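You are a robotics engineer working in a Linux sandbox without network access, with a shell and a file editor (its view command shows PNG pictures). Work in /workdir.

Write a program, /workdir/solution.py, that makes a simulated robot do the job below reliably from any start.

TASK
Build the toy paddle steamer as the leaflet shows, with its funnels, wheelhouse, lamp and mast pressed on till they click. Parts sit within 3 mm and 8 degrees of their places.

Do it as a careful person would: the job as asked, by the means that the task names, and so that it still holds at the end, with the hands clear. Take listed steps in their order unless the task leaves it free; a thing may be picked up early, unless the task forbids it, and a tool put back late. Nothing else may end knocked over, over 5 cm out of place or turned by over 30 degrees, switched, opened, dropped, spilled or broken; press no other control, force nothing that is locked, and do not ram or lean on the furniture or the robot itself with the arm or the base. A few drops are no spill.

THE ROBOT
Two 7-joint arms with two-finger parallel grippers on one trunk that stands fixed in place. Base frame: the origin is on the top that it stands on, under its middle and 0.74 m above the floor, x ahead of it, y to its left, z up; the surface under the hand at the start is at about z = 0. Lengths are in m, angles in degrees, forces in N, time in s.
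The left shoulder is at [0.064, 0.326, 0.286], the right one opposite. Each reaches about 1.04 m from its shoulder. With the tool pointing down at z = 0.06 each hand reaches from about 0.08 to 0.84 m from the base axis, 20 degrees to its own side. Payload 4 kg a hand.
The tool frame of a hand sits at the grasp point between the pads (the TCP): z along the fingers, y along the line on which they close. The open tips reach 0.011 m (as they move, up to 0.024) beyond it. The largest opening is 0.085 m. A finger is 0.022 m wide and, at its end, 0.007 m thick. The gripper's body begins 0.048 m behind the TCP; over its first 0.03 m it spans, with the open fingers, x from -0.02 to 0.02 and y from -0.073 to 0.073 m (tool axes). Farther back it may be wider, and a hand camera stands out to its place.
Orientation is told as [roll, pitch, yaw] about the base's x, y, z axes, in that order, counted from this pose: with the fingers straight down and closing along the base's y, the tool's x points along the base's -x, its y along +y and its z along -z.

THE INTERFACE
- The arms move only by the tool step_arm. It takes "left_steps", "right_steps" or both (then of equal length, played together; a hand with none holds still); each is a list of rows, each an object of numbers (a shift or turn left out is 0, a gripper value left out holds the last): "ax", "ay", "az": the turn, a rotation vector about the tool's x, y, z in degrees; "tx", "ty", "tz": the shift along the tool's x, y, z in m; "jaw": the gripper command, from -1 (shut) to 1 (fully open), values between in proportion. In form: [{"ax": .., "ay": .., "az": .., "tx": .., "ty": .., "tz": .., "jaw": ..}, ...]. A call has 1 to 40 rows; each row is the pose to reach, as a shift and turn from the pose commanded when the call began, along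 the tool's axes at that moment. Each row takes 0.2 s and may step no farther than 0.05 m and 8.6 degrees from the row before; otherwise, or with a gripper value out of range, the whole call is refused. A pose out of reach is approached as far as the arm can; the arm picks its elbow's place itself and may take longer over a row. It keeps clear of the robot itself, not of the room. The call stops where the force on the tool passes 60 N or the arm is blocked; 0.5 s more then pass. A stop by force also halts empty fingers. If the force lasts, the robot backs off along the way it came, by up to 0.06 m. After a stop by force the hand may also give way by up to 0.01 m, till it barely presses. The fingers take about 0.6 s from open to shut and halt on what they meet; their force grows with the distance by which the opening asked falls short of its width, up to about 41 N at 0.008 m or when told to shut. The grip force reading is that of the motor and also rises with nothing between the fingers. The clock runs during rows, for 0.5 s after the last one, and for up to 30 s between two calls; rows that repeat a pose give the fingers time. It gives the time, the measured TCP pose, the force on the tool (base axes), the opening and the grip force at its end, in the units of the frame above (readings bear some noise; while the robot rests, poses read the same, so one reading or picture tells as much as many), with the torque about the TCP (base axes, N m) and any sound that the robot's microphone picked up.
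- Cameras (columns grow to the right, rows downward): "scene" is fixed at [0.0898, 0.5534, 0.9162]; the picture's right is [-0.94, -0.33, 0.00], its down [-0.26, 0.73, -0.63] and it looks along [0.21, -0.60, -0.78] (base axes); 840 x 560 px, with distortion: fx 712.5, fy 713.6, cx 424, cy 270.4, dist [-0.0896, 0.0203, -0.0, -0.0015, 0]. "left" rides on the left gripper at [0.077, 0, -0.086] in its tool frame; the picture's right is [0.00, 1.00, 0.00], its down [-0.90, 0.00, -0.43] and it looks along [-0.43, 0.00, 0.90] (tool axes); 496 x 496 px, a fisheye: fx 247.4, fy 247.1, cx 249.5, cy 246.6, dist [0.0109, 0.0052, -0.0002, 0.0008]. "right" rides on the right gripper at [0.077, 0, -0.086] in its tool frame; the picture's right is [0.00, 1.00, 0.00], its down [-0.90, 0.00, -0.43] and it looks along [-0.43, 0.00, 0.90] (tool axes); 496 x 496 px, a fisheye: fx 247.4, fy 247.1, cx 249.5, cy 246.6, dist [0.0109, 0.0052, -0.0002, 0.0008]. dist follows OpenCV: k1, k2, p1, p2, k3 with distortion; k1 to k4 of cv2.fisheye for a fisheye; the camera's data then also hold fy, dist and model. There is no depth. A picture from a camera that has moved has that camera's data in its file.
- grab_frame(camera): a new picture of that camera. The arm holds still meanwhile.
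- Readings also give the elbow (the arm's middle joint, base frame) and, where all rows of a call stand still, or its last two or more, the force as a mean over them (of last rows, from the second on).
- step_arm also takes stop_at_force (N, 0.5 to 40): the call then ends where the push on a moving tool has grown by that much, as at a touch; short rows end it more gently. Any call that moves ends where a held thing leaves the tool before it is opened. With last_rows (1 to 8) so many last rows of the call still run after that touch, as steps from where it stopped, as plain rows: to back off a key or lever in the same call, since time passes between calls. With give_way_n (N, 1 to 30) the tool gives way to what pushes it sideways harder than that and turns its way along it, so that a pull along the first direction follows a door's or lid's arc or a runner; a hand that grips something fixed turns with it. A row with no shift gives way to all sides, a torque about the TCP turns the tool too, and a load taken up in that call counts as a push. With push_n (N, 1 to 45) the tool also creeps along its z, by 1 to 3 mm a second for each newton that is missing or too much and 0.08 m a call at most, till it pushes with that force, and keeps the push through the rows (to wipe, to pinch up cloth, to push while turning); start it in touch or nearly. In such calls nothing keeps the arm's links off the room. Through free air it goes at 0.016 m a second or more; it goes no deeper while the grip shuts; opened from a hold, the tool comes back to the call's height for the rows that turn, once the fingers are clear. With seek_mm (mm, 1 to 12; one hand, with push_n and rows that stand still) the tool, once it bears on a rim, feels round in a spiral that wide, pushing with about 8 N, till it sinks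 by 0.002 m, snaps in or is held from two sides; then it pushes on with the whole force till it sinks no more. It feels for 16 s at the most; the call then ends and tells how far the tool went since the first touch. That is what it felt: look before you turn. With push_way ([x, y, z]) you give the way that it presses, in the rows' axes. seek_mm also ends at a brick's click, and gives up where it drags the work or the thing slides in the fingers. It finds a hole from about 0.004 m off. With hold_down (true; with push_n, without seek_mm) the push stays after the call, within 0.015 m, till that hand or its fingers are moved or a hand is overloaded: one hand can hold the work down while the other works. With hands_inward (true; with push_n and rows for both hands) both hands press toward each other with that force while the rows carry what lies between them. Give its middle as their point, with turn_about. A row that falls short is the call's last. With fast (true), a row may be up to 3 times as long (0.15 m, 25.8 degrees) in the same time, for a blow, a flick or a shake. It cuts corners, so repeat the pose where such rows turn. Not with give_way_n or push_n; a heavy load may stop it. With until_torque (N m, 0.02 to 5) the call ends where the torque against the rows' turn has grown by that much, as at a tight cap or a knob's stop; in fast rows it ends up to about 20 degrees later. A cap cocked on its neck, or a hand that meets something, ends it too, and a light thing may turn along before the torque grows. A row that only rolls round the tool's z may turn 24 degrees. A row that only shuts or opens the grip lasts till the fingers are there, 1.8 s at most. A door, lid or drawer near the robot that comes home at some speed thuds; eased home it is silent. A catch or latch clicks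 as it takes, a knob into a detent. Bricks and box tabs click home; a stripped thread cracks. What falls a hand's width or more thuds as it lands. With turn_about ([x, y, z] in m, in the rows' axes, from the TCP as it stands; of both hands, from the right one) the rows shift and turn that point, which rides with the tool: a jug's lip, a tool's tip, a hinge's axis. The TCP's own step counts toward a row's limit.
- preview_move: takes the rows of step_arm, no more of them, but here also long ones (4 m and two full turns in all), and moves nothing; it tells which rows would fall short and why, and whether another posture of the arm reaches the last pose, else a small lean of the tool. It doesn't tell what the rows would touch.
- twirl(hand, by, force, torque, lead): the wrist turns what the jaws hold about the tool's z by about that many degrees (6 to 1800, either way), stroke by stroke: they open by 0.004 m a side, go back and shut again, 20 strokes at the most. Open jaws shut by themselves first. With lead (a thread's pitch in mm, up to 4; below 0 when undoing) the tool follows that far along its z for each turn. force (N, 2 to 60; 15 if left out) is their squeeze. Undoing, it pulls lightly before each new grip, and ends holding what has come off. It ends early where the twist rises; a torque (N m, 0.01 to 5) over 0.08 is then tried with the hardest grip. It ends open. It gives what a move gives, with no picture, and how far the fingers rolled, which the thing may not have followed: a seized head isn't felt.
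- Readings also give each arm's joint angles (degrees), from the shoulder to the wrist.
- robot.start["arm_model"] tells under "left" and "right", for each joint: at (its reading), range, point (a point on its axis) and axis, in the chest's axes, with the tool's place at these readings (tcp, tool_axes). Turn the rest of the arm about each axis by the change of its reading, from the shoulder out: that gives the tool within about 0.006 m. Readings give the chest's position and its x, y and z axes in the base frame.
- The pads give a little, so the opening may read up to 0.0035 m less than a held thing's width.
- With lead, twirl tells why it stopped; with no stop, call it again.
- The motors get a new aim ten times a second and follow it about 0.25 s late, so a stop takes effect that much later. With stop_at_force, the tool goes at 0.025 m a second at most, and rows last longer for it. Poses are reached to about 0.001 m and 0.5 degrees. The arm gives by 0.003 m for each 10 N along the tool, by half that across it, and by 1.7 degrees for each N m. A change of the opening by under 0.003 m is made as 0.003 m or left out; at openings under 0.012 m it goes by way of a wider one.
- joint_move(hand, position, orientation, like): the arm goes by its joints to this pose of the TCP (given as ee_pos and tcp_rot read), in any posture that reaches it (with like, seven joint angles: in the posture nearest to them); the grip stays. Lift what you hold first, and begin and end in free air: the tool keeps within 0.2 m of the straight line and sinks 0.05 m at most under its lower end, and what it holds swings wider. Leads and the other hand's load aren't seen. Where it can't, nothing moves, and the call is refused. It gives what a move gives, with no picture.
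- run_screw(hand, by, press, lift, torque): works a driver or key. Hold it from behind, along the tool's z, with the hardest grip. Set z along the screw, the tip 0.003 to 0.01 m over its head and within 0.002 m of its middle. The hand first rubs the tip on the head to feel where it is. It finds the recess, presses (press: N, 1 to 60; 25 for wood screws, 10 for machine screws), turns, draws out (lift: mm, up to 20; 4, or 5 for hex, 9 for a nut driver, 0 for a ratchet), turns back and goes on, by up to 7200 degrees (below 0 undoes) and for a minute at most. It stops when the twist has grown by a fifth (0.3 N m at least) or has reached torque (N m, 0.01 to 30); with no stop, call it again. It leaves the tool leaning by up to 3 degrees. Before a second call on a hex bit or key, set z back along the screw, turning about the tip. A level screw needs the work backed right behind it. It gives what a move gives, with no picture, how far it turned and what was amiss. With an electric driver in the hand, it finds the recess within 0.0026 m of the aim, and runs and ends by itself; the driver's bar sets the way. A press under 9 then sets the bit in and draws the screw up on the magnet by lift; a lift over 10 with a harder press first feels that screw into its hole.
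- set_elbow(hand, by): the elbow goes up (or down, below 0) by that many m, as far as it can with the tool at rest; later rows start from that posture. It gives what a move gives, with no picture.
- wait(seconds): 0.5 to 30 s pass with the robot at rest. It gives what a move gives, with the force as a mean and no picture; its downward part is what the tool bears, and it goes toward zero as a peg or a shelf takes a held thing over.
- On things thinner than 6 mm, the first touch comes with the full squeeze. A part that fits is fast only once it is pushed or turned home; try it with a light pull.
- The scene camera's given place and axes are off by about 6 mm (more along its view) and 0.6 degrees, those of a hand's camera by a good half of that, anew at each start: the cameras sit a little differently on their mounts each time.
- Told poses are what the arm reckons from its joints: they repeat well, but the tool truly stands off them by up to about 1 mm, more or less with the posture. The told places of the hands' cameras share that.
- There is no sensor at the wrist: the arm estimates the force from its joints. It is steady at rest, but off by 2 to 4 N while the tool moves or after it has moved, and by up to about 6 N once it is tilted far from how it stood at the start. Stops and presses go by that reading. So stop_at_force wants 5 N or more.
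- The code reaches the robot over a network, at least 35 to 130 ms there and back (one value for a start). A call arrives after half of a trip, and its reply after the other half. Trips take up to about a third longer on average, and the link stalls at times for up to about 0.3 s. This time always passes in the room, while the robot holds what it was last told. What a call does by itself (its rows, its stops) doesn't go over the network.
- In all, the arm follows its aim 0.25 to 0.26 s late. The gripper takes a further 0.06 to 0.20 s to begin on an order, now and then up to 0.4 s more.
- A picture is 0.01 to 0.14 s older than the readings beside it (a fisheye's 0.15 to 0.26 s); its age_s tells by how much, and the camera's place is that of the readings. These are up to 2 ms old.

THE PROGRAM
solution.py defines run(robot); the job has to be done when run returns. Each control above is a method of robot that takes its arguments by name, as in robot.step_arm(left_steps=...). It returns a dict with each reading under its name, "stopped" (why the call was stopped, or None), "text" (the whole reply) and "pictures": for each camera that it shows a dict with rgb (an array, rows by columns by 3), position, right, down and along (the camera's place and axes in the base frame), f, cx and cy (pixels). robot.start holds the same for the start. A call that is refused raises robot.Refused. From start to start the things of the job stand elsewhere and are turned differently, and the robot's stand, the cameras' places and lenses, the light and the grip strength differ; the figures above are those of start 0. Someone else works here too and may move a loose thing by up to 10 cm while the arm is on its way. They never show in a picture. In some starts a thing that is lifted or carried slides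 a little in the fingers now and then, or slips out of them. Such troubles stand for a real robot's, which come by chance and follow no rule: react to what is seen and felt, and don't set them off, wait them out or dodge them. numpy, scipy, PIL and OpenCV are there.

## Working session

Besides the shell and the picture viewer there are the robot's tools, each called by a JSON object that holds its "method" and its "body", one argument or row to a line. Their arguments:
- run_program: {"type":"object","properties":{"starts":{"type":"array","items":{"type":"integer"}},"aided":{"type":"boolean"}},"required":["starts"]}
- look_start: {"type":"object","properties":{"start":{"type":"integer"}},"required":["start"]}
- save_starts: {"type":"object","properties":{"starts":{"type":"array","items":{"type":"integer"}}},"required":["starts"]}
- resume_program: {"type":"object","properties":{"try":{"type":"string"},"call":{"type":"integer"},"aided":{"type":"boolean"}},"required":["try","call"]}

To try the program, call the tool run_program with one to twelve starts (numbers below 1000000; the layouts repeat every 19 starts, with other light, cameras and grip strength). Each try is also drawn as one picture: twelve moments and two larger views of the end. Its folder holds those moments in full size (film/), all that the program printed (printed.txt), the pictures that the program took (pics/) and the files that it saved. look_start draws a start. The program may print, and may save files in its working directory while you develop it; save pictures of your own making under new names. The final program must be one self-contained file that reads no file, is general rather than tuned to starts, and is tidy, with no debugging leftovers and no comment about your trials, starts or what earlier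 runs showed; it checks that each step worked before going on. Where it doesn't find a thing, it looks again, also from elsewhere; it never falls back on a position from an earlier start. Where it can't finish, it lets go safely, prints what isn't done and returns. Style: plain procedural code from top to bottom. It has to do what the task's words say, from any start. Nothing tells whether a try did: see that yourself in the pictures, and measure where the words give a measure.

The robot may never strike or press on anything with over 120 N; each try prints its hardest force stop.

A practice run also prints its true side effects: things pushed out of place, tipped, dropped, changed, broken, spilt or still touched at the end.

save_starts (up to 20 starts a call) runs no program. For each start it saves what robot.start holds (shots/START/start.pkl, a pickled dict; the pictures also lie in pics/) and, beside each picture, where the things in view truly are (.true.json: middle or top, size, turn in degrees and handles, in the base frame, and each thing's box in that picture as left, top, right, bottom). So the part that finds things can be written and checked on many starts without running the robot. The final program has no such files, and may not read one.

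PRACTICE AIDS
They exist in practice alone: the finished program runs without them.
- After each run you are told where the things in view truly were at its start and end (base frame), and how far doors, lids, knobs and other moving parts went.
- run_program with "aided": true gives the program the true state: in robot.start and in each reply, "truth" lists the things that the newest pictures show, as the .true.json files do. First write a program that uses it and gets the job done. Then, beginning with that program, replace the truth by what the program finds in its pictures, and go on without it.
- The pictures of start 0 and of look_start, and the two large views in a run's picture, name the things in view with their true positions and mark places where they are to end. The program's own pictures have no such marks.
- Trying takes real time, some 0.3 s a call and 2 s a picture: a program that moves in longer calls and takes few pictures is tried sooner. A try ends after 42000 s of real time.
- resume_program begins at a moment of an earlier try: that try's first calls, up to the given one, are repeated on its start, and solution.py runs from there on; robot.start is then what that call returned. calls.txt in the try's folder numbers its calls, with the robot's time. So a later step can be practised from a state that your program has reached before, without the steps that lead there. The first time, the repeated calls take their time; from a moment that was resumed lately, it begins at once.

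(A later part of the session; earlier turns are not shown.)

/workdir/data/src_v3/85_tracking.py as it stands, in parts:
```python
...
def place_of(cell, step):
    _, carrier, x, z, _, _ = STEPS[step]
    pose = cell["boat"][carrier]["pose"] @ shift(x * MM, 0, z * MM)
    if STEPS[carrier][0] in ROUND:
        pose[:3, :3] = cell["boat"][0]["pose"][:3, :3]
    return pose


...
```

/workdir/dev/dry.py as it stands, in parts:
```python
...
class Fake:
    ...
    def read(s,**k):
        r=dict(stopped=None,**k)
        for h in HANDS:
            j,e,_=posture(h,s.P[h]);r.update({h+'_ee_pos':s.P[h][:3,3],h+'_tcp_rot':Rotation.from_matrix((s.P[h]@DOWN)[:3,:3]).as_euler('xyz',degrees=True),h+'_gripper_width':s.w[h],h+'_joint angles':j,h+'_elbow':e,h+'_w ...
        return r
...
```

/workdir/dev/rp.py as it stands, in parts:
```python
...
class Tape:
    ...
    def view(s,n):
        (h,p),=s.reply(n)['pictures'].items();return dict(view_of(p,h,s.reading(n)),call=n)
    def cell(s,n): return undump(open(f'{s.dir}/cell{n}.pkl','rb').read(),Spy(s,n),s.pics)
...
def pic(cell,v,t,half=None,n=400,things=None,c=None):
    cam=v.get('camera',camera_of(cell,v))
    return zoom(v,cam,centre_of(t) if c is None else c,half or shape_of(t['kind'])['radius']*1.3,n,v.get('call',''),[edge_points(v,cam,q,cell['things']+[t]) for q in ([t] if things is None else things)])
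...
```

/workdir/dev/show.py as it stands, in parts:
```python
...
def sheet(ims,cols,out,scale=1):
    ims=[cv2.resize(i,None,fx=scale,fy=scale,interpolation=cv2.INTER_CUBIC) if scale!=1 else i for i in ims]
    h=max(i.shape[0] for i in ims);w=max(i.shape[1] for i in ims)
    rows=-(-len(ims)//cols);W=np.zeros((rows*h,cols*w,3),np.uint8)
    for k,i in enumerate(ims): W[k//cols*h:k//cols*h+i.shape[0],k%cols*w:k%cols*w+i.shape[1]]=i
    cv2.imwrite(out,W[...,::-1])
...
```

```bash
cd /workdir && python dev/ev.py '021*' | grep -v "aside\|is built" | cut -c1-150
```

```text
== 021_start118 layout 4 1659s/3863 clicks at 22. 23. 35. 24. 27.
  [3 saloon] 84 close 86 True 1.03 [259.9 8.4 22. ] moved [28.7 -9.6 0. ] [-0. -0. -1.5]
  [5 funnel] 139 raise_elbow left hand SHORT: row 1
  [8 funnel top] 232 travel stopped: (right hand): the held thing left the tool; the commanded pose is 
  [8 funnel top] 234 !forget funnel top
  [8 funnel top] 234 !survey_again
  [8 funnel top] 270 found 36s funnel top 0.98 [ 540 -261 6] 0; mast 0.78 [ 455 -281 50] 0
  [10 roof] 339 travel stopped: (left hand): the held thing left the tool; the commanded pose is n
  [10 roof] 341 !forget roof
  [10 roof] 341 !survey_again
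  [10 roof] 379 found 33s roof 1.04 [372 172 13] 0; mast 0.74 [ 455 -281 50] 0
  [12 lamp] 435 !set_down lamp
  [12 lamp] 441 close 443 True 0.57 [352.5 259.3 17. ] moved [-0. 3.6 1.3] [-2.4 0.2 -0. ]
  [12 lamp] 451 held True 0.71 h[1.5, 0.0] slid [ 3. -0.2 -0.7] [ -0. -11.6 -0.7]
  [15 barrel] 538 held True 0.48 h[0.7, -0.5] slid [ 3.6 0.8 -2.6] [ 0.4 -13.2 1.1]
  [15 barrel] 541 held True 1.13 h[-0.0, 0.1] slid [-3.5 -0. 2.9] [-0.3 12.8 -0.5]
  [15 barrel] 546 held True 0.46 h[0.1, -0.1] slid [ 0.7 -0.2 0.6] [-0.3 7.1 0.4]
  [15 barrel] 551 held True 0.44 h[0.2, -0.1] slid [ 5.6 -0.3 -1.7] [ 0.1 0.6 -0. ]
  [15 barrel] 556 held True 0.57 h[0.0, 0.1] slid [-6.3 0.1 2. ] [ 0.1 -0.3 0. ]
  [15 barrel] 561 !set_down barrel
  [15 barrel] 565 !survey_again
  [15 barrel] 601 found 7s mast 0.81 [ 455 -280 50] 0
  [0 hull] 699 axle offset -4.1 701
  [0 hull] 708 axle offset 2.0 710
  [0 hull] 719 axle offset 0.4 721
== 021_start119 layout 5 1339s/3431 clicks at 19. 19. 22. 10. 12.
  [1 axle] 47 !set_down saloon
  [2 main deck] 82 travel stopped: (left hand): the held thing left the tool; the commanded pose is n
  [2 main deck] 84 !forget main deck
  [2 main deck] 84 !survey_again
  [2 main deck] 119 !forget flag
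  [2 main deck] 119 !forget funnel top
  [2 main deck] 119 found 77s main deck 1.12 [404 2 25] 0; flag 0.81 [ 378 -401 10] 0; funnel top 0.68 [434 345 10] 33; mast 0.63 [ 405 -281 50] 0
  [9 wheelhouse] 304 !set_down wheelhouse
  [12 lamp] 394 !set_down lamp
  [0 hull] 567 axle offset -0.4 569
== 021_start120 layout 6 1407s/3408 clicks at 23. 10. 30. 20. 16.
  [1 axle] 45 !set_down saloon
  [6 funnel] 179 travel stopped: (right hand): the arm was blocked; the commanded pose is now the m
  [6 funnel] 179 !start_afresh
  [6 funnel] 187 down the right wrist leant on something, up to 11 N: 
  [6 funnel] 188 down the right wrist leant on something, up to 24 N: 
  [6 funnel] 190 press the right wrist leant on something, up to 9 N: , heard: snap
  [7 funnel top] 200 close 202 True 1.07 [ 6.8 262.3 6. ] moved [-53.5 26.1 -0. ] [-0. -0. -0.]
  [7 funnel top] 203 travel left hand SHORT: "row 7 (row 7: the arm would meet the robots body; short b
  [7 funnel top] 203 !start_afresh
  [7 funnel top] 207 travel left hand SHORT: "row 33 (row 33: the arm would meet the robots body; short
  [7 funnel top] 207 !start_afresh
  [7 funnel top] 211 travel right hand SHORT: "row 22 (row 22: the arm would meet the robots body; shor
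  [7 funnel top] 211 !start_afresh
  [7 funnel top] 214 travel right hand SHORT: "row 29 (row 29: the arm would meet the robots body; shor
  [7 funnel top] 214 !start_afresh
  [7 funnel top] 219 travel left hand SHORT: "row 8 (row 8: the arm would meet the robots body; short b
  [7 funnel top] 219 !start_afresh
  [7 funnel top] 223 travel left hand SHORT: "row 39 (row 39: the arm would meet the robots body; short
  [7 funnel top] 224 travel left hand SHORT: "row 1 (row 1: the arm would meet the robots body; short b
  [7 funnel top] 224 !start_afresh
  [7 funnel top] 230 travel right hand SHORT: "row 14 (row 14: the arm would meet the robots body; shor
  [7 funnel top] 230 !start_afresh
  [7 funnel top] 232 park right hand SHORT: "row 1 (row 1: the arm would meet the robots body; short 
  [7 funnel top] 234 travel right hand SHORT: "row 2 (row 2: the arm would meet the robots body; short 
  [7 funnel top] 234 !start_afresh
  [7 funnel top] 244 raise_elbow right hand SHORT: row 1
  ...
  [0 hull] 567 axle offset -0.0 569
== 021_start121 layout 7 1259s/3225 clicks at 28. 19. 23. 23. 16.
  [7 funnel top] 196 !forget funnel top
  [7 funnel top] 196 close 198 False 0.7 [ 634.2 -312. 15.5] moved [-0. -0. -0.] [ 0. -0. -0.]
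  [8 funnel top] 217 !survey_again
  [8 funnel top] 257 found 27s funnel top 0.72 [321 286 15] 0
  [0 hull] 549 axle offset 0.5 551
== 021_start122 layout 8 1406s/3434 clicks at 28. 12. 34. 23. 16.
  [12 lamp] 341 !set_down lamp
  [15 barrel] 434 held True 0.43 h[-0.2, 1.3] slid [-4.9 -0.4 -2.6] [ 0.2 16.4 -0.2]
  [15 barrel] 434 !set_down barrel
  [15 barrel] 440 !survey_again
  [15 barrel] 478 !forget barrel
  [15 barrel] 478 found 27s barrel 1.08 [ 495 -307 10] 0; mast 0.76 [ 404 -281 50] 0
  [0 hull] 582 axle offset -0.4 584
== 021_start123 layout 9 1309s/3250 clicks at 24. 25. 29. 19. 17.
  [4 upper deck] 123 set_fingers stopped: (left hand): the force on the tool passed its limit at 60 N (the r
  [7 funnel top] 205 held True 0.69 h[-0.2, 0.3] slid [-3.1 -0.7 4.8] [ 0. -2.6 0.3]
  [7 funnel top] 215 short 4.1
  [7 funnel top] 217 seen funnel top False True 0.32 off [-0.6 -0.8 -1.5] [ 1.1 0. -0. ]
  [7 funnel top] 217 !forget funnel top
  [7 funnel top] 231 !start_afresh
  [7 funnel top] 233 !start_afresh
  [8 funnel top] 244 !survey_again
  [8 funnel top] 285 found 40s funnel top 1.06 [416 -98 15] 0; mast 0.71 [ 404 -280 50] 0
  [14 white ring] 460 close 462 True 0.72 [ 233. -323.4 13.5] moved [-34.6 -89.7 -0. ] [-0. 0. 0.]
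  [0 hull] 563 axle offset 1.9 565
  [0 hull] 572 axle offset -0.8 574
== 021_start124 layout 10 1293s/3282 clicks at 25. 25. 33. 7. 15.
  [1 axle] 47 !set_down saloon
  [8 funnel top] 242 held True 0.97 h[0.0, 0.1] slid [-0.6 -0.8 -1.4] [0.6 8.4 2.1]
  [9 wheelhouse] 264 !set_down wheelhouse
  [13 orange ring] 393 close 395 True 1.0 [277.6 157.3 13.5] moved [69.3 29.1 0. ] [ 0. -0. 0.]
  [14 white ring] 429 held True 0.84 h[-0.6, -0.9] slid [ 0.2 -0. 4.1] [-0.1 5.5 0.5]
  [0 hull] 544 axle offset 0.6 546
== 021_start125 layout 11 1218s/3366 clicks at 21. 27. 30. 11. 30.
  [0 hull] 499 axle offset -4.1 501
  [0 hull] 510 axle offset -0.0 512
== 021_start126 layout 12 1240s/3312 clicks at 13. 17. 27. 22. 10.
  [8 funnel top] 227 held True 0.92 h[0.1, 0.3] slid [ 0.7 -0.5 -0.6] [-0.9 9.9 -1. ]
  [9 wheelhouse] 274 rise left hand SHORT: row 4 (row 4: the arm would meet the other arm; short by 0
  [10 roof] 279 raise_elbow left hand SHORT: row 1
  [12 lamp] 337 held True 0.61 h[0.3, -0.6] slid [ 0.9 0.1 -1.5] [ 0.1 -5.1 -2.3]
  [0 hull] 508 axle offset 0.6 510
== 021_start127 layout 13 875s/2806 clicks at
  [1 axle] 46 !set_down saloon
  [2 main deck] 74 close 76 True 1.1 [415.1 73.8 25. ] moved [-98.7 9.7 -0. ] [ 0. -0. 1.2]
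  [4 upper deck] 129 travel stopped: (left hand): the held thing left the tool; the commanded pose is n
  [4 upper deck] 131 !forget upper deck
  [4 upper deck] 131 !survey_again
  [4 upper deck] 166 !forget funnel top
  [4 upper deck] 166 found 74s upper deck 0.68 [313 -4 111] 45; funnel top 0.81 [159 267 15] 180; mast 0.68 [ 405 -282 50] 0
  [4 upper deck] 169 !forget upper deck
  [4 upper deck] 169 !survey_again
  [4 upper deck] 207 !forget funnel top
  [4 upper deck] 207 found 97s upper deck 0.71 [313 -4 111] 46; funnel top 0.78 [159 268 15] 0; mast 0.78 [ 405 -281 50] 0
  [4 upper deck] 210 !forget upper deck
  [4 upper deck] 210 !survey_again
  [4 upper deck] 248 found 68s upper deck 0.66 [302 -5 98] 7; mast 0.75 [ 405 -281 50] 0
  [4 upper deck] 251 !forget upper deck
  [4 upper deck] 251 close 253 False 0.66 [302.3 -4.9 98. ] moved [ 0. -0. 0.] [-0. -0. 0.]
  [4 upper deck] 251 !survey_again
  [4 upper deck] 289 found 72s upper deck 0.67 [304 -3 96] 1; mast 0.74 [ 405 -281 50] 0
  [4 upper deck] 301 !forget upper deck
  [4 upper deck] 301 close 303 False 0.66 [303.6 -5.3 96.9] moved [0. 0. 0.] [-0. 0. 0.]
  [0 hull] 307 axle offset 0.3 309
  [0 hull] 311 Not done: upper deck not fitted, funnel not fitted, funnel not fitted, funnel top not fitted, funnel top not fitted, wheelhouse not fit
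```

```bash
cd /workdir && awk '/^STEP 4 /,/survey_again/' runs/021_start127/log.txt | cut -c1-200 | head -40
```

```text
STEP 4 upper deck call 119 MB 239
  plan upper deck (6.4, 'left', 0.006, 15, 15) 2.3s
    120 323s/1259 r park 18 [ 378.2 -473.   240.2] F [ 0.  1. -1.] w50.8 el36
    121 330s/1265 l travel 35 [ 201.4 -316.8   70.2] F [0. 0. 0.] w66.4 el118
  close 123 True 0.96 [ 201.4 -316.6   17.7] moved [0.8 0.5 0. ] [-0.1  0.1  0.1]
  plan upper deck (5.9, 'left', 0.006, 15, 15) 1.1s
    124 339s/1281 l take 2 [ 200.9 -315.6   60.9] F [-1.  0. -0.] w66.4 el118
    125 341s/1282 l take 6 [ 200.8 -315.7   32.2] F [0. 2. 1.] w66.4 el117
    126 342s/1283 l set_fingers 1 [ 200.9 -315.4   32.8] F [-1.  1.  0.] w54.0 el116
    127 344s/1285 l rise 3 [ 201.3 -315.2   57.8] F [ 0.  1. -2.] w54.0 el116
    128 345s/1287 l raise_elbow 0 [ 201.4 -315.1   57.7] F [ 0.  2. -1.] w54.0 el52
    129 353s/1296 l travel 33 [306.3  -5.9 145.6] F [-0.  1. -0.] w42.0 el40 {'stopped': 'stopped in row 33 (left hand): the held thing left the tool; the commanded pose is now the measured one'}
    130 354s/1297 l set_fingers 1 [306.3  -5.9 145.6] F [-0.  1. -0.] w58.8 el40
    131 355s/1298 l rise 4 [306.6  -5.5 196.1] F [-1.  1. -0.] w58.8 el39
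  !forget upper deck
  !survey_again
```

```bash
cd /workdir && awk '/^STEP 4 /,0' runs/021_start127/log.txt | grep -v " travel \| park " | cut -c1-160 | sed -n 12,60p; cat > /tmp/v.py <<'E'
exec(open('/workdir/dev/rp.py').read())
T=Tape('021_start127',0);p,T.pics=T.pics,{};cell=T.cell(119);T.pics=p
ks=[k for k in sorted(p) if 131<k<172];print(ks)
t={'kind':'upper deck','pose':place_of(cell,4)}
sheet([pic(cell,T.view(k),t,.1,380,things=[]) for k in [ks[i] for i in (1,2,3,4,7,8,10,12)]],4,'pics/a.png')
E
python /tmp/v.py
```

```text
  !forget upper deck
  !survey_again
  !forget funnel top
  !forget mast
  found 74s upper deck 0.68 [313  -4 111] 45; funnel top 0.81 [159 267  15] 180; mast 0.68 [ 405 -282   50] 0
  plan upper deck None 4.1s
  plan upper deck None 5.3s
  plan upper deck None 3.5s
  plan upper deck None 5.0s
  close 171 True 0.95 [312.6  -4.2 110.8] moved [-0.2 -0.1 -0.3] [0. 0. 0.]
  plan upper deck None 4.2s
  plan upper deck None 6.6s
  plan upper deck None 4.5s
  plan upper deck None 6.6s
  !forget upper deck
  !survey_again
  !forget funnel top
  !forget mast
  found 97s upper deck 0.71 [313  -4 111] 46; funnel top 0.78 [159 268  15] 0; mast 0.78 [ 405 -281   50] 0
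  plan upper deck None 3.9s
  plan upper deck None 5.9s
  plan upper deck None 4.1s
  plan upper deck None 5.3s
  close 212 True 1.11 [312.9  -4.4 110.9] moved [0.1 0.3 0.1] [ 0.  0. -0.]
  plan upper deck None 4.7s
  plan upper deck None 5.7s
  plan upper deck None 4.6s
  plan upper deck None 5.8s
  !forget upper deck
  !survey_again
  !forget mast
  found 68s upper deck 0.66 [302  -5  98] 7; mast 0.75 [ 405 -281   50] 0
  plan upper deck (2.17, 'right', 0.006, 7, 0) 1.1s
  !forget upper deck
  close 253 False 0.66 [302.3  -4.9  98. ] moved [ 0. -0.  0.] [-0. -0.  0.]
  !survey_again
  !forget mast
  found 72s upper deck 0.67 [304  -3  96] 1; mast 0.74 [ 405 -281   50] 0
  plan upper deck (1.92, 'right', 0.006, 1, 0) 0.9s
  close 294 True 0.66 [303.6  -5.3  96.9] moved [2.1 0.2 0.7] [0.8 0.6 0.1]
  plan upper deck (1.46, 'right', 0.006, 2, 0) 0.5s
    295 823s/2709 r take 2 [302.9  -5.4 140.4] F [ 1. -3.  1.] w66.0 el2
    296 824s/2710 r take 6 [303.3  -5.4 110.7] F [ 1. -2. -0.] w66.0 el2
    297 826s/2713 r set_fingers 1 [303.2  -5.5 110.6] F [-0. -2.  0.] w43.9 el2
    298 826s/2715 r set_fingers 1 [303.2  -5.5 110.6] F [-0. -2.  0.] w66.0 el2
    299 827s/2717 r rise 1 [303.1  -5.6 149.9] F [ 2. -0. -1.] w66.0 el1
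  plan upper deck (1.98, 'left', 0.006, 2, 0) 0.8s
  !forget upper deck
  close 303 False 0.66 [303.6  -5.3  96.9] moved [0. 0. 0.] [-0.  0.  0.]
[134, 137, 140, 143, 146, 149, 152, 155, 158, 162, 165, 168, 171]
```

View /workdir/pics/a.png

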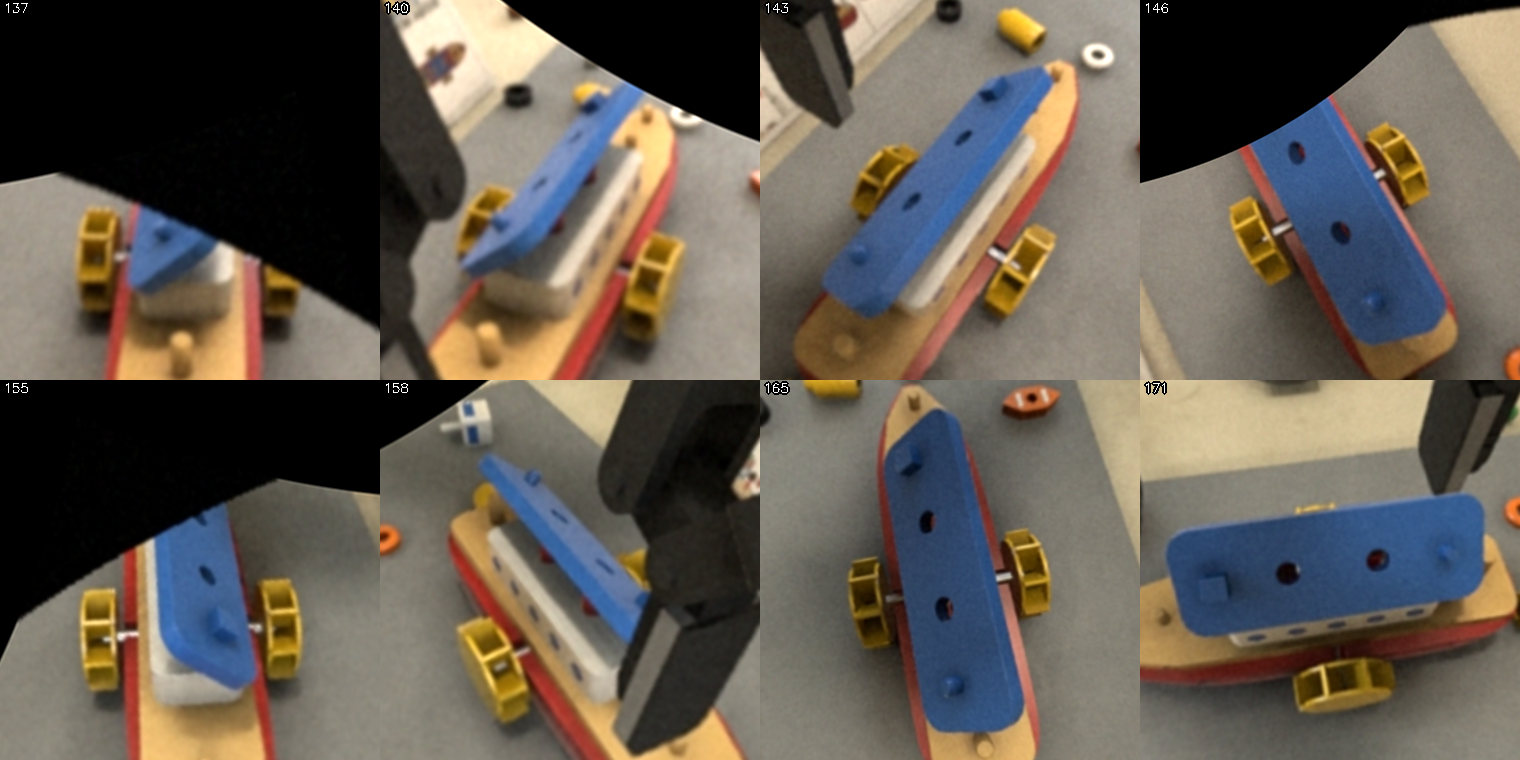

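```bash
cd /workdir; ls; wc -l src/*; ls runs | tail -30
```

```text
data
dev
pics
runs
shots
solution.py
src
start0
tab.py
   83 src/10_geometry.py
   96 src/20_shapes.py
  141 src/30_parts.py
   85 src/40_robot.py
  109 src/50_cameras.py
   79 src/55_fitting.py
   61 src/58_maps.py
  307 src/60_finding.py
  223 src/70_planning.py
  215 src/80_moving.py
  224 src/85_tracking.py
  329 src/90_building.py
 1952 total
016_start105
016_start106
016_start107
016_start96
016_start97
016_start98
016_start99
017_start108
017_start109
017_start110
017_start111
017_start112
017_start113
017_start114
017_start115
017_start116
017_start117
018_start108
019_start108
020_start108
021_start118
021_start119
021_start120
021_start121
021_start122
021_start123
021_start124
021_start125
021_start126
021_start127
```

```bash
cd /workdir; cat src/10_geometry* src/20_shapes* src/30_parts*
```

```text
from functools import lru_cache
from itertools import product
from operator import itemgetter

import cv2
import numpy as np
from numpy.linalg import inv as inverse
from scipy.spatial import ConvexHull
from scipy.spatial.transform import Rotation

MM = 0.001
X, Y, Z = np.eye(3)
HANDS = ("left", "right")
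DOWN = np.diag([-1.0, 1.0, -1.0, 1.0])


# ---------------------------------------------------------------- poses (4 x 4 matrices)

def shift(*vector):
    pose = np.eye(4)
    pose[:3, 3] = np.ravel(vector)
    return pose


def turn(axis, degrees):
    pose = np.eye(4)
    pose[:3, :3] = cv2.Rodrigues(unit(axis) * np.radians(degrees))[0]
    return pose


def frame(x, y, z, origin):
    pose = np.eye(4)
    pose[:3] = np.column_stack([x, y, z, origin])
    return pose


def apply(pose, points):
    return points @ pose[:3, :3].T + pose[:3, 3]


def nudge(twist, pivot):
    """A shift (first three numbers) and a rotation vector (last three) about a pivot."""
    pose = np.eye(4)
    pose[:3, :3] = cv2.Rodrigues(np.array(twist[3:], float))[0]
    pose[:3, 3] = pivot - pose[:3, :3] @ pivot + twist[:3]
    return pose


def rotation_between(a, b):
    return Rotation.from_matrix(b[:3, :3] @ a[:3, :3].T).as_rotvec()


def gap(a, b):
    """Distance and angle (degrees) between two poses."""
    cosine = (np.sum(a[:3, :3] * b[:3, :3]) - 1) / 2
    return length(a[:3, 3] - b[:3, 3]), np.degrees(np.arccos(np.clip(cosine, -1, 1)))


def blend(a, b, share):
    return nudge(share * np.r_[b[:3, 3] - a[:3, 3], rotation_between(a, b)], a[:3, 3]) @ a


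def length(vectors):
    return np.sqrt(np.sum(np.square(vectors), axis=-1))


def unit(vectors):
    vectors = np.asarray(vectors, float)
    return vectors / (length(vectors)[..., None] + 1e-12)


def angle(a, b):
    return np.degrees(np.arccos(np.clip(unit(a) @ unit(b), -1, 1)))


def heading(vector):
    return np.degrees(np.arctan2(vector[1], vector[0]))


def wrap(degrees, period=360):
    return (degrees + period / 2) % period - period / 2


# ---------------------------------------------------------------- shapes (in mm)

def along_edges(starts, ends, spacing):
    """Points spread over line segments, with the segment and the length that each stands for."""
    sizes = length(ends - starts)
    counts = np.maximum(1, np.round(sizes / spacing)).astype(int)
    which = np.repeat(np.arange(len(counts)), counts)
    share = np.concatenate([(np.arange(n) + 0.5) / n for n in counts])
    return starts[which] + (ends - starts)[which] * share[:, None], which, (sizes / counts)[which]


def solid(corners, paint):
    """A convex piece: its corners, its faces and the edges between them."""
    corners = np.array(corners, float) * MM
    hull = ConvexHull(corners)
    normals = hull.equations[:, :3]
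    edges = [[*corners[np.delete(hull.simplices[i], k)], normals[i], normals[j]]
             for i, neighbours in enumerate(hull.neighbors) for k, j in enumerate(neighbours)
             if j > i and normals[i] @ normals[j] < 0.99999]
    middle = (corners.max(0) + corners.min(0)) / 2
    return {"corners": corners[hull.vertices], "edges": np.array(edges), "paint": paint,
            "planes": np.unique(hull.equations.round(6), axis=0),
            "triangles": corners[hull.simplices], "normals": normals,
            "middle": middle, "radius": length(corners - middle).max()}


def mark(outline, normal, paint):
    """The outline of a hole or a printed patch on a face."""
    outline = np.array(outline, float) * MM
    edges = []
    for a, b in zip(outline, np.roll(outline, -1, 0)):
        edges.append([a, b, normal, unit(outline.mean(0) - (a + b) / 2)])
    return {"edges": np.array(edges), "paint": paint, "outline": outline, "normal": np.array(normal)}


def circle(diameter, z, x=0.0, sides=28):
    around = np.linspace(0, 2 * np.pi, sides, endpoint=False)
    radius = diameter / 2 * (1 + 3.3 / sides ** 2)
    return np.column_stack([x + radius * np.cos(around), radius * np.sin(around), np.full(sides, z)])


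def turned(profile, paint, x=0.0, y=0.0):
    """A round piece from (diameter, height) pairs."""
    sides = 28 if max(d for d, _ in profile) > 12 else 16
    return solid(np.vstack([circle(d, z, x, sides) for d, z in profile]) + y * Y, paint)


def slab(outline, low, high, paint):
    return solid([(x, y, z) for x, y in outline for z in (low, high)], paint)


def mirrored(half):
    return [(x, side * y) for x, y in half for side in (1, -1)]


def rounded(back, front, half_width, radius):
    arc = np.radians(np.linspace(0, 90, 5))
    return mirrored([(end + way * radius * (np.cos(a) - 1), half_width + radius * (np.sin(a) - 1))
                     for end, way in ((back, -1), (front, 1)) for a in arc])


def bore(diameter, height, paint, x=0.0):
    return [mark(circle(diameter, 0, x), -Z, paint), mark(circle(diameter, height, x), Z, paint)]


def skin_of(piece, spacing):
    """Points spread evenly over a piece's faces, with their normals."""
    a, b, c = piece["triangles"].transpose(1, 0, 2)
    areas = np.cumsum(length(np.cross(b - a, c - a)) / 2)
    steps = np.arange(0.5, areas[-1] / spacing ** 2)
    which = np.searchsorted(areas, steps * spacing ** 2)
    u, v = np.sqrt(steps[:, None] * 0.7548777 % 1), steps[:, None] * 0.5698403 % 1
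    return a[which] + u * (b - a)[which] + u * v * (c - b)[which], piece["normals"][which]


def model(solids, marks, spacing, edges_from=-np.inf, bulk=()):
    """Edge samples to see a part by, and surface samples to avoid it by. Bulk is only avoided."""
    pieces = solids + marks
    edges = np.concatenate([piece["edges"] for piece in pieces])
    owner = np.concatenate([np.full(len(piece["edges"]), i) for i, piece in enumerate(pieces)])
    samples = along_edges(edges[:, 0], edges[:, 1], spacing * MM)
    points, which, sizes = (column[samples[0][:, 2] > edges_from * MM] for column in samples)
    edges, owner = edges[which], owner[which]
    sharp = np.sum(edges[:, 2] * edges[:, 3], 1) < 0.6
    corners = np.vstack([piece["corners"] for piece in [*solids, *bulk]])
    middle = (corners.max(0) + corners.min(0)) / 2
    skins = [skin_of(piece, 2 * spacing * MM) for piece in solids]
    skin, normals = (np.vstack(column) for column in zip(*skins))
    return {"solids": solids, "points": points, "sizes": sizes, "printed": owner >= len(solids), "sharp": sharp,
            "tangents": unit(edges[:, 1] - edges[:, 0]), "face_a": edges[:, 2], "face_b": edges[:, 3],
            "paint": solids[0]["paint"],
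            "skin": skin, "normals": normals, "cloud": np.vstack([corners, skin, points[sharp][::2]]),
            "skin paints": np.repeat([piece["paint"] for piece in solids], [len(s) for s, _ in skins]),
            "corners": corners, "middle": middle, "radius": length(corners - middle).max()}


# ---------------------------------------------------------------- the kit
# Each part's frame has its origin under its socket, z up and x toward the bow.

POST, WHEEL_FACE = 22, 60.1
HULL_TOP, DECK, SALOON, UPPER = 40.3, 10.0, 26.0, 8.0
BOARD, BOARD_PEGS = (150, 360, 9), ((100, -260), (100, -315))
HULL_LINE = [(-117.1, 8), (-115, 19.7), (-108.8, 29), (-100, 33.8), (-80, 36.7), (-50, 37.2), (-4.8, 37.6),
             (4.8, 37.6), (40, 37.3), (70, 36.5), (95, 34.4), (120, 28.3), (140, 19.1), (154.1, 9.6), (160.2, 2)]


def hull_shape():
    layers = ((HULL_TOP, 1, 1), (8.6, 0.92, 0.934), (0, 0.85, 0.76))
    solids = [solid([(x if abs(x) < 10 else x * long, y * wide, z) for z, long, wide in layers
                     for x, y in mirrored(HULL_LINE) if x * side > 0], "red") for side in (-1, 1)]
    solids.append(slab(mirrored([(-5, 36), (5, 36)]), 8, 31, "red"))
    solids += [peg(9.7, HULL_TOP, 100, "red", x) for x in (-POST, POST)]
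    return model(solids, [], 2.5, edges_from=HULL_TOP - 1)


def axle_shape():
    def drum(diameter, ends, paint, sides):
        return solid(np.vstack([circle(diameter, y, 0, sides) for y in ends])[:, [0, 2, 1]], paint)
    wheels = [drum(51, (41.8 * side, WHEEL_FACE * side), "yellow", 28) for side in (1, -1)]
    rims = [dict(wheel, edges=wheel["edges"][np.ptp(wheel["edges"][:, :2, 1], axis=1) < MM]) for wheel in wheels]
    return model(rims + [drum(4, (-42, 42), "steel", 12)], [], 2,
                 bulk=[drum(55.5, (y - 3, y + 3), "yellow", 40) for y in (-55, -47, 47, 55)])


def post_holes(height, paint):
    return bore(11.1, height, paint, -POST) + bore(11.1, height, paint, POST)


def peg(diameter, low, high, paint, x=0.0, y=0.0):
    return turned([(diameter, low), (diameter, high - 3), (diameter - 2, high)], paint, x, y)


def deck_shape():
    stern = [(x, y) for x, y in rounded(-110.3, 0, 29, 12) if x < -50]
    plate = slab(stern + mirrored([(90, 29), (125.4, 21), (149, 6)]), 0, DECK, "tan")
    pegs = [peg(9.7, DECK, 32, "tan", -92), peg(7.8, DECK, 20, "tan", 98), peg(7.8, DECK, 22, "tan", 131)]
    return model([plate] + pegs, post_holes(DECK, "tan"), 2)


def saloon_shape():
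    return model([slab(rounded(-60, 60, 23, 8), 0, SALOON, "white")], post_holes(SALOON, "white"), 2)


def upper_deck_shape():
    return model([slab(rounded(-76, 76, 27, 12), 0, UPPER, "blue"), peg(8, UPPER, 17, "blue", -56),
                  slab(mirrored([(50.3, 5.7), (61.7, 5.7)]), UPPER, 15, "blue")],
                 post_holes(UPPER, "blue"), 1.5)


def funnel_shape():
    return model([turned([(24, 0), (24, 36)], "yellow"), turned([(15, 36), (15, 42.5), (13.3, 44.7)], "yellow")],
                 bore(11, 36, "yellow")[:1], 1.5)


def ring_shape(profile, hole, paint):
    return model([turned(profile, paint)], bore(hole, profile[-1][1], paint), 1.2)


def wheelhouse_shape():
    socket = mark([(-6.4, -6.4, 0), (6.4, -6.4, 0), (6.4, 6.4, 0), (-6.4, 6.4, 0)], -Z, "white")
    pane = ((-1, 13), (1, 13), (1, 22), (-1, 22))
    windows = [mark([(15 * side, 11 * u, z) for u, z in pane], side * X, "white") for side in (1, -1)]
    windows += [mark([(9 * u, 17 * side, z) for u, z in pane], side * Y, "white") for side in (1, -1)]
    return model([slab(rounded(-15, 15, 17, 4), 0, 26, "glazed"), peg(8, 26, 44, "glazed")],
                 [socket] + windows, 1.3)


def lifeboat_shape():
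    thwarts = [mark([(x, side * y, 13) for x, y in ((-7, 8.8), (7, 8.8), (7, 13.2), (-7, 13.2))], Z, "orange")
               for side in (1, -1)]
    return model([slab(mirrored([(-11, 11), (11, 11), (-1.3, 24.8), (1.3, 24.8)]), 0, 13, "orange")],
                 bore(9, 13, "orange") + thwarts, 1.2)


def lamp_shape():
    return model([turned([(16, 0), (16, 13.5), (14.6, 16), (9, 19.5)], "green")], bore(9, 20, "green")[:1], 1)


def mast_shape():
    return model([turned([(16, 0), (16, 19.7), (10, 23.5)], "white"), turned([(10, 23), (10, 59.5)], "white"),
                  peg(6.3, 59.5, 82, "white")], bore(9, 20, "white")[:1], 1.5)


def flag_shape():
    pennant = solid([(x, y, z) for x, z in ((-6, 1.3), (-6, 18.7), (-32, 10)) for y in (-0.9, 0.9)], "green")
    return model([turned([(13.8, 0), (13.8, 20)], "green"), pennant], bore(7.2, 20, "green"), 1)


@lru_cache(maxsize=None)
def shape_of(kind):
    buoy = [(23, 0), (26.6, 1.3), (27.8, 3.2), (27.8, 5.8), (26.6, 7.7), (23, 9)]
    rings = {"funnel top": ([(25.8, 0), (25.8, 12)], 16, "black"),
             "roof": ([(40, 0), (40, 9)], 9, "red"),
             "orange ring": (buoy, 12, "orange"), "white ring": (buoy, 12, "white"),
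             "barrel": ([(17.2, 0), (20.7, 7.5), (20.7, 12.5), (17.2, 20)], 9, "brown")}
    if kind in rings:
        return ring_shape(*rings[kind])
    if kind == "board":
        return model([slab(mirrored([(-BOARD[0], BOARD[1]), BOARD[:2]]), 0, BOARD[2], "grey")], [], 4,
                     bulk=[peg(8, 14, 21, "tan", x, y) for x, y in BOARD_PEGS])
    if kind == "arm base":
        return model([turned([(94, 0), (94, 340)], "white")], [], 6)
    if kind == "trunk":
        return model([turned([(104, 0), (104, 90)], "grey"), slab(rounded(-150, 70, 50, 20), 85, 125, "black"),
                      turned([(40, 125), (40, 600)], "black")], [], 6)
    if kind == "leaflet":
        return model([solid([(x, y, z) for x, z in ((0, 0), (142, 270), (178, 0)) for y in (-209, 209)],
                            "paper")], [], 8)
    return {"hull": hull_shape, "axle": axle_shape, "main deck": deck_shape, "saloon": saloon_shape,
            "upper deck": upper_deck_shape, "funnel": funnel_shape, "wheelhouse": wheelhouse_shape,
            "lifeboat": lifeboat_shape, "lamp": lamp_shape, "mast": mast_shape, "flag": flag_shape}[kind]()


ROUND = ("funnel", "funnel top", "roof", "lamp", "orange ring", "white ring", "barrel", "mast")
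REVERSIBLE = ("funnel top", "roof", "orange ring", "white ring", "barrel")
TWO_ENDED = ("axle", "saloon", "lifeboat", "board")


@lru_cache(maxsize=None)
def symmetries(kind):
    """The moves, in its own frame, that leave a part looking the same."""
    spins = [turn(Z, a) for a in range(0, 360, 15 if kind in ROUND else 180 if kind in TWO_ENDED else 360)]
    if kind == "axle":
        return [spin @ turn(Y, a) for spin in spins for a in range(0, 360, 15)]
    flip = shift(2 * shape_of(kind)["middle"]) @ turn(X, 180)
    return spins + [spin @ flip for spin in spins if kind in REVERSIBLE]


def nearest_twin(kind, pose, like):
    """Of the poses in which a part looks as it does in this one, that which is turned least from another."""
    pose = min((pose @ same for same in symmetries(kind)), key=lambda twin: gap(twin, like)[1])
    if kind in ROUND + ("axle",):
        axis = Y if kind == "axle" else Z
        pose = pose @ turn(axis, np.degrees(rotation_between(pose, like) @ pose[:3, :3] @ axis))
    return pose
```

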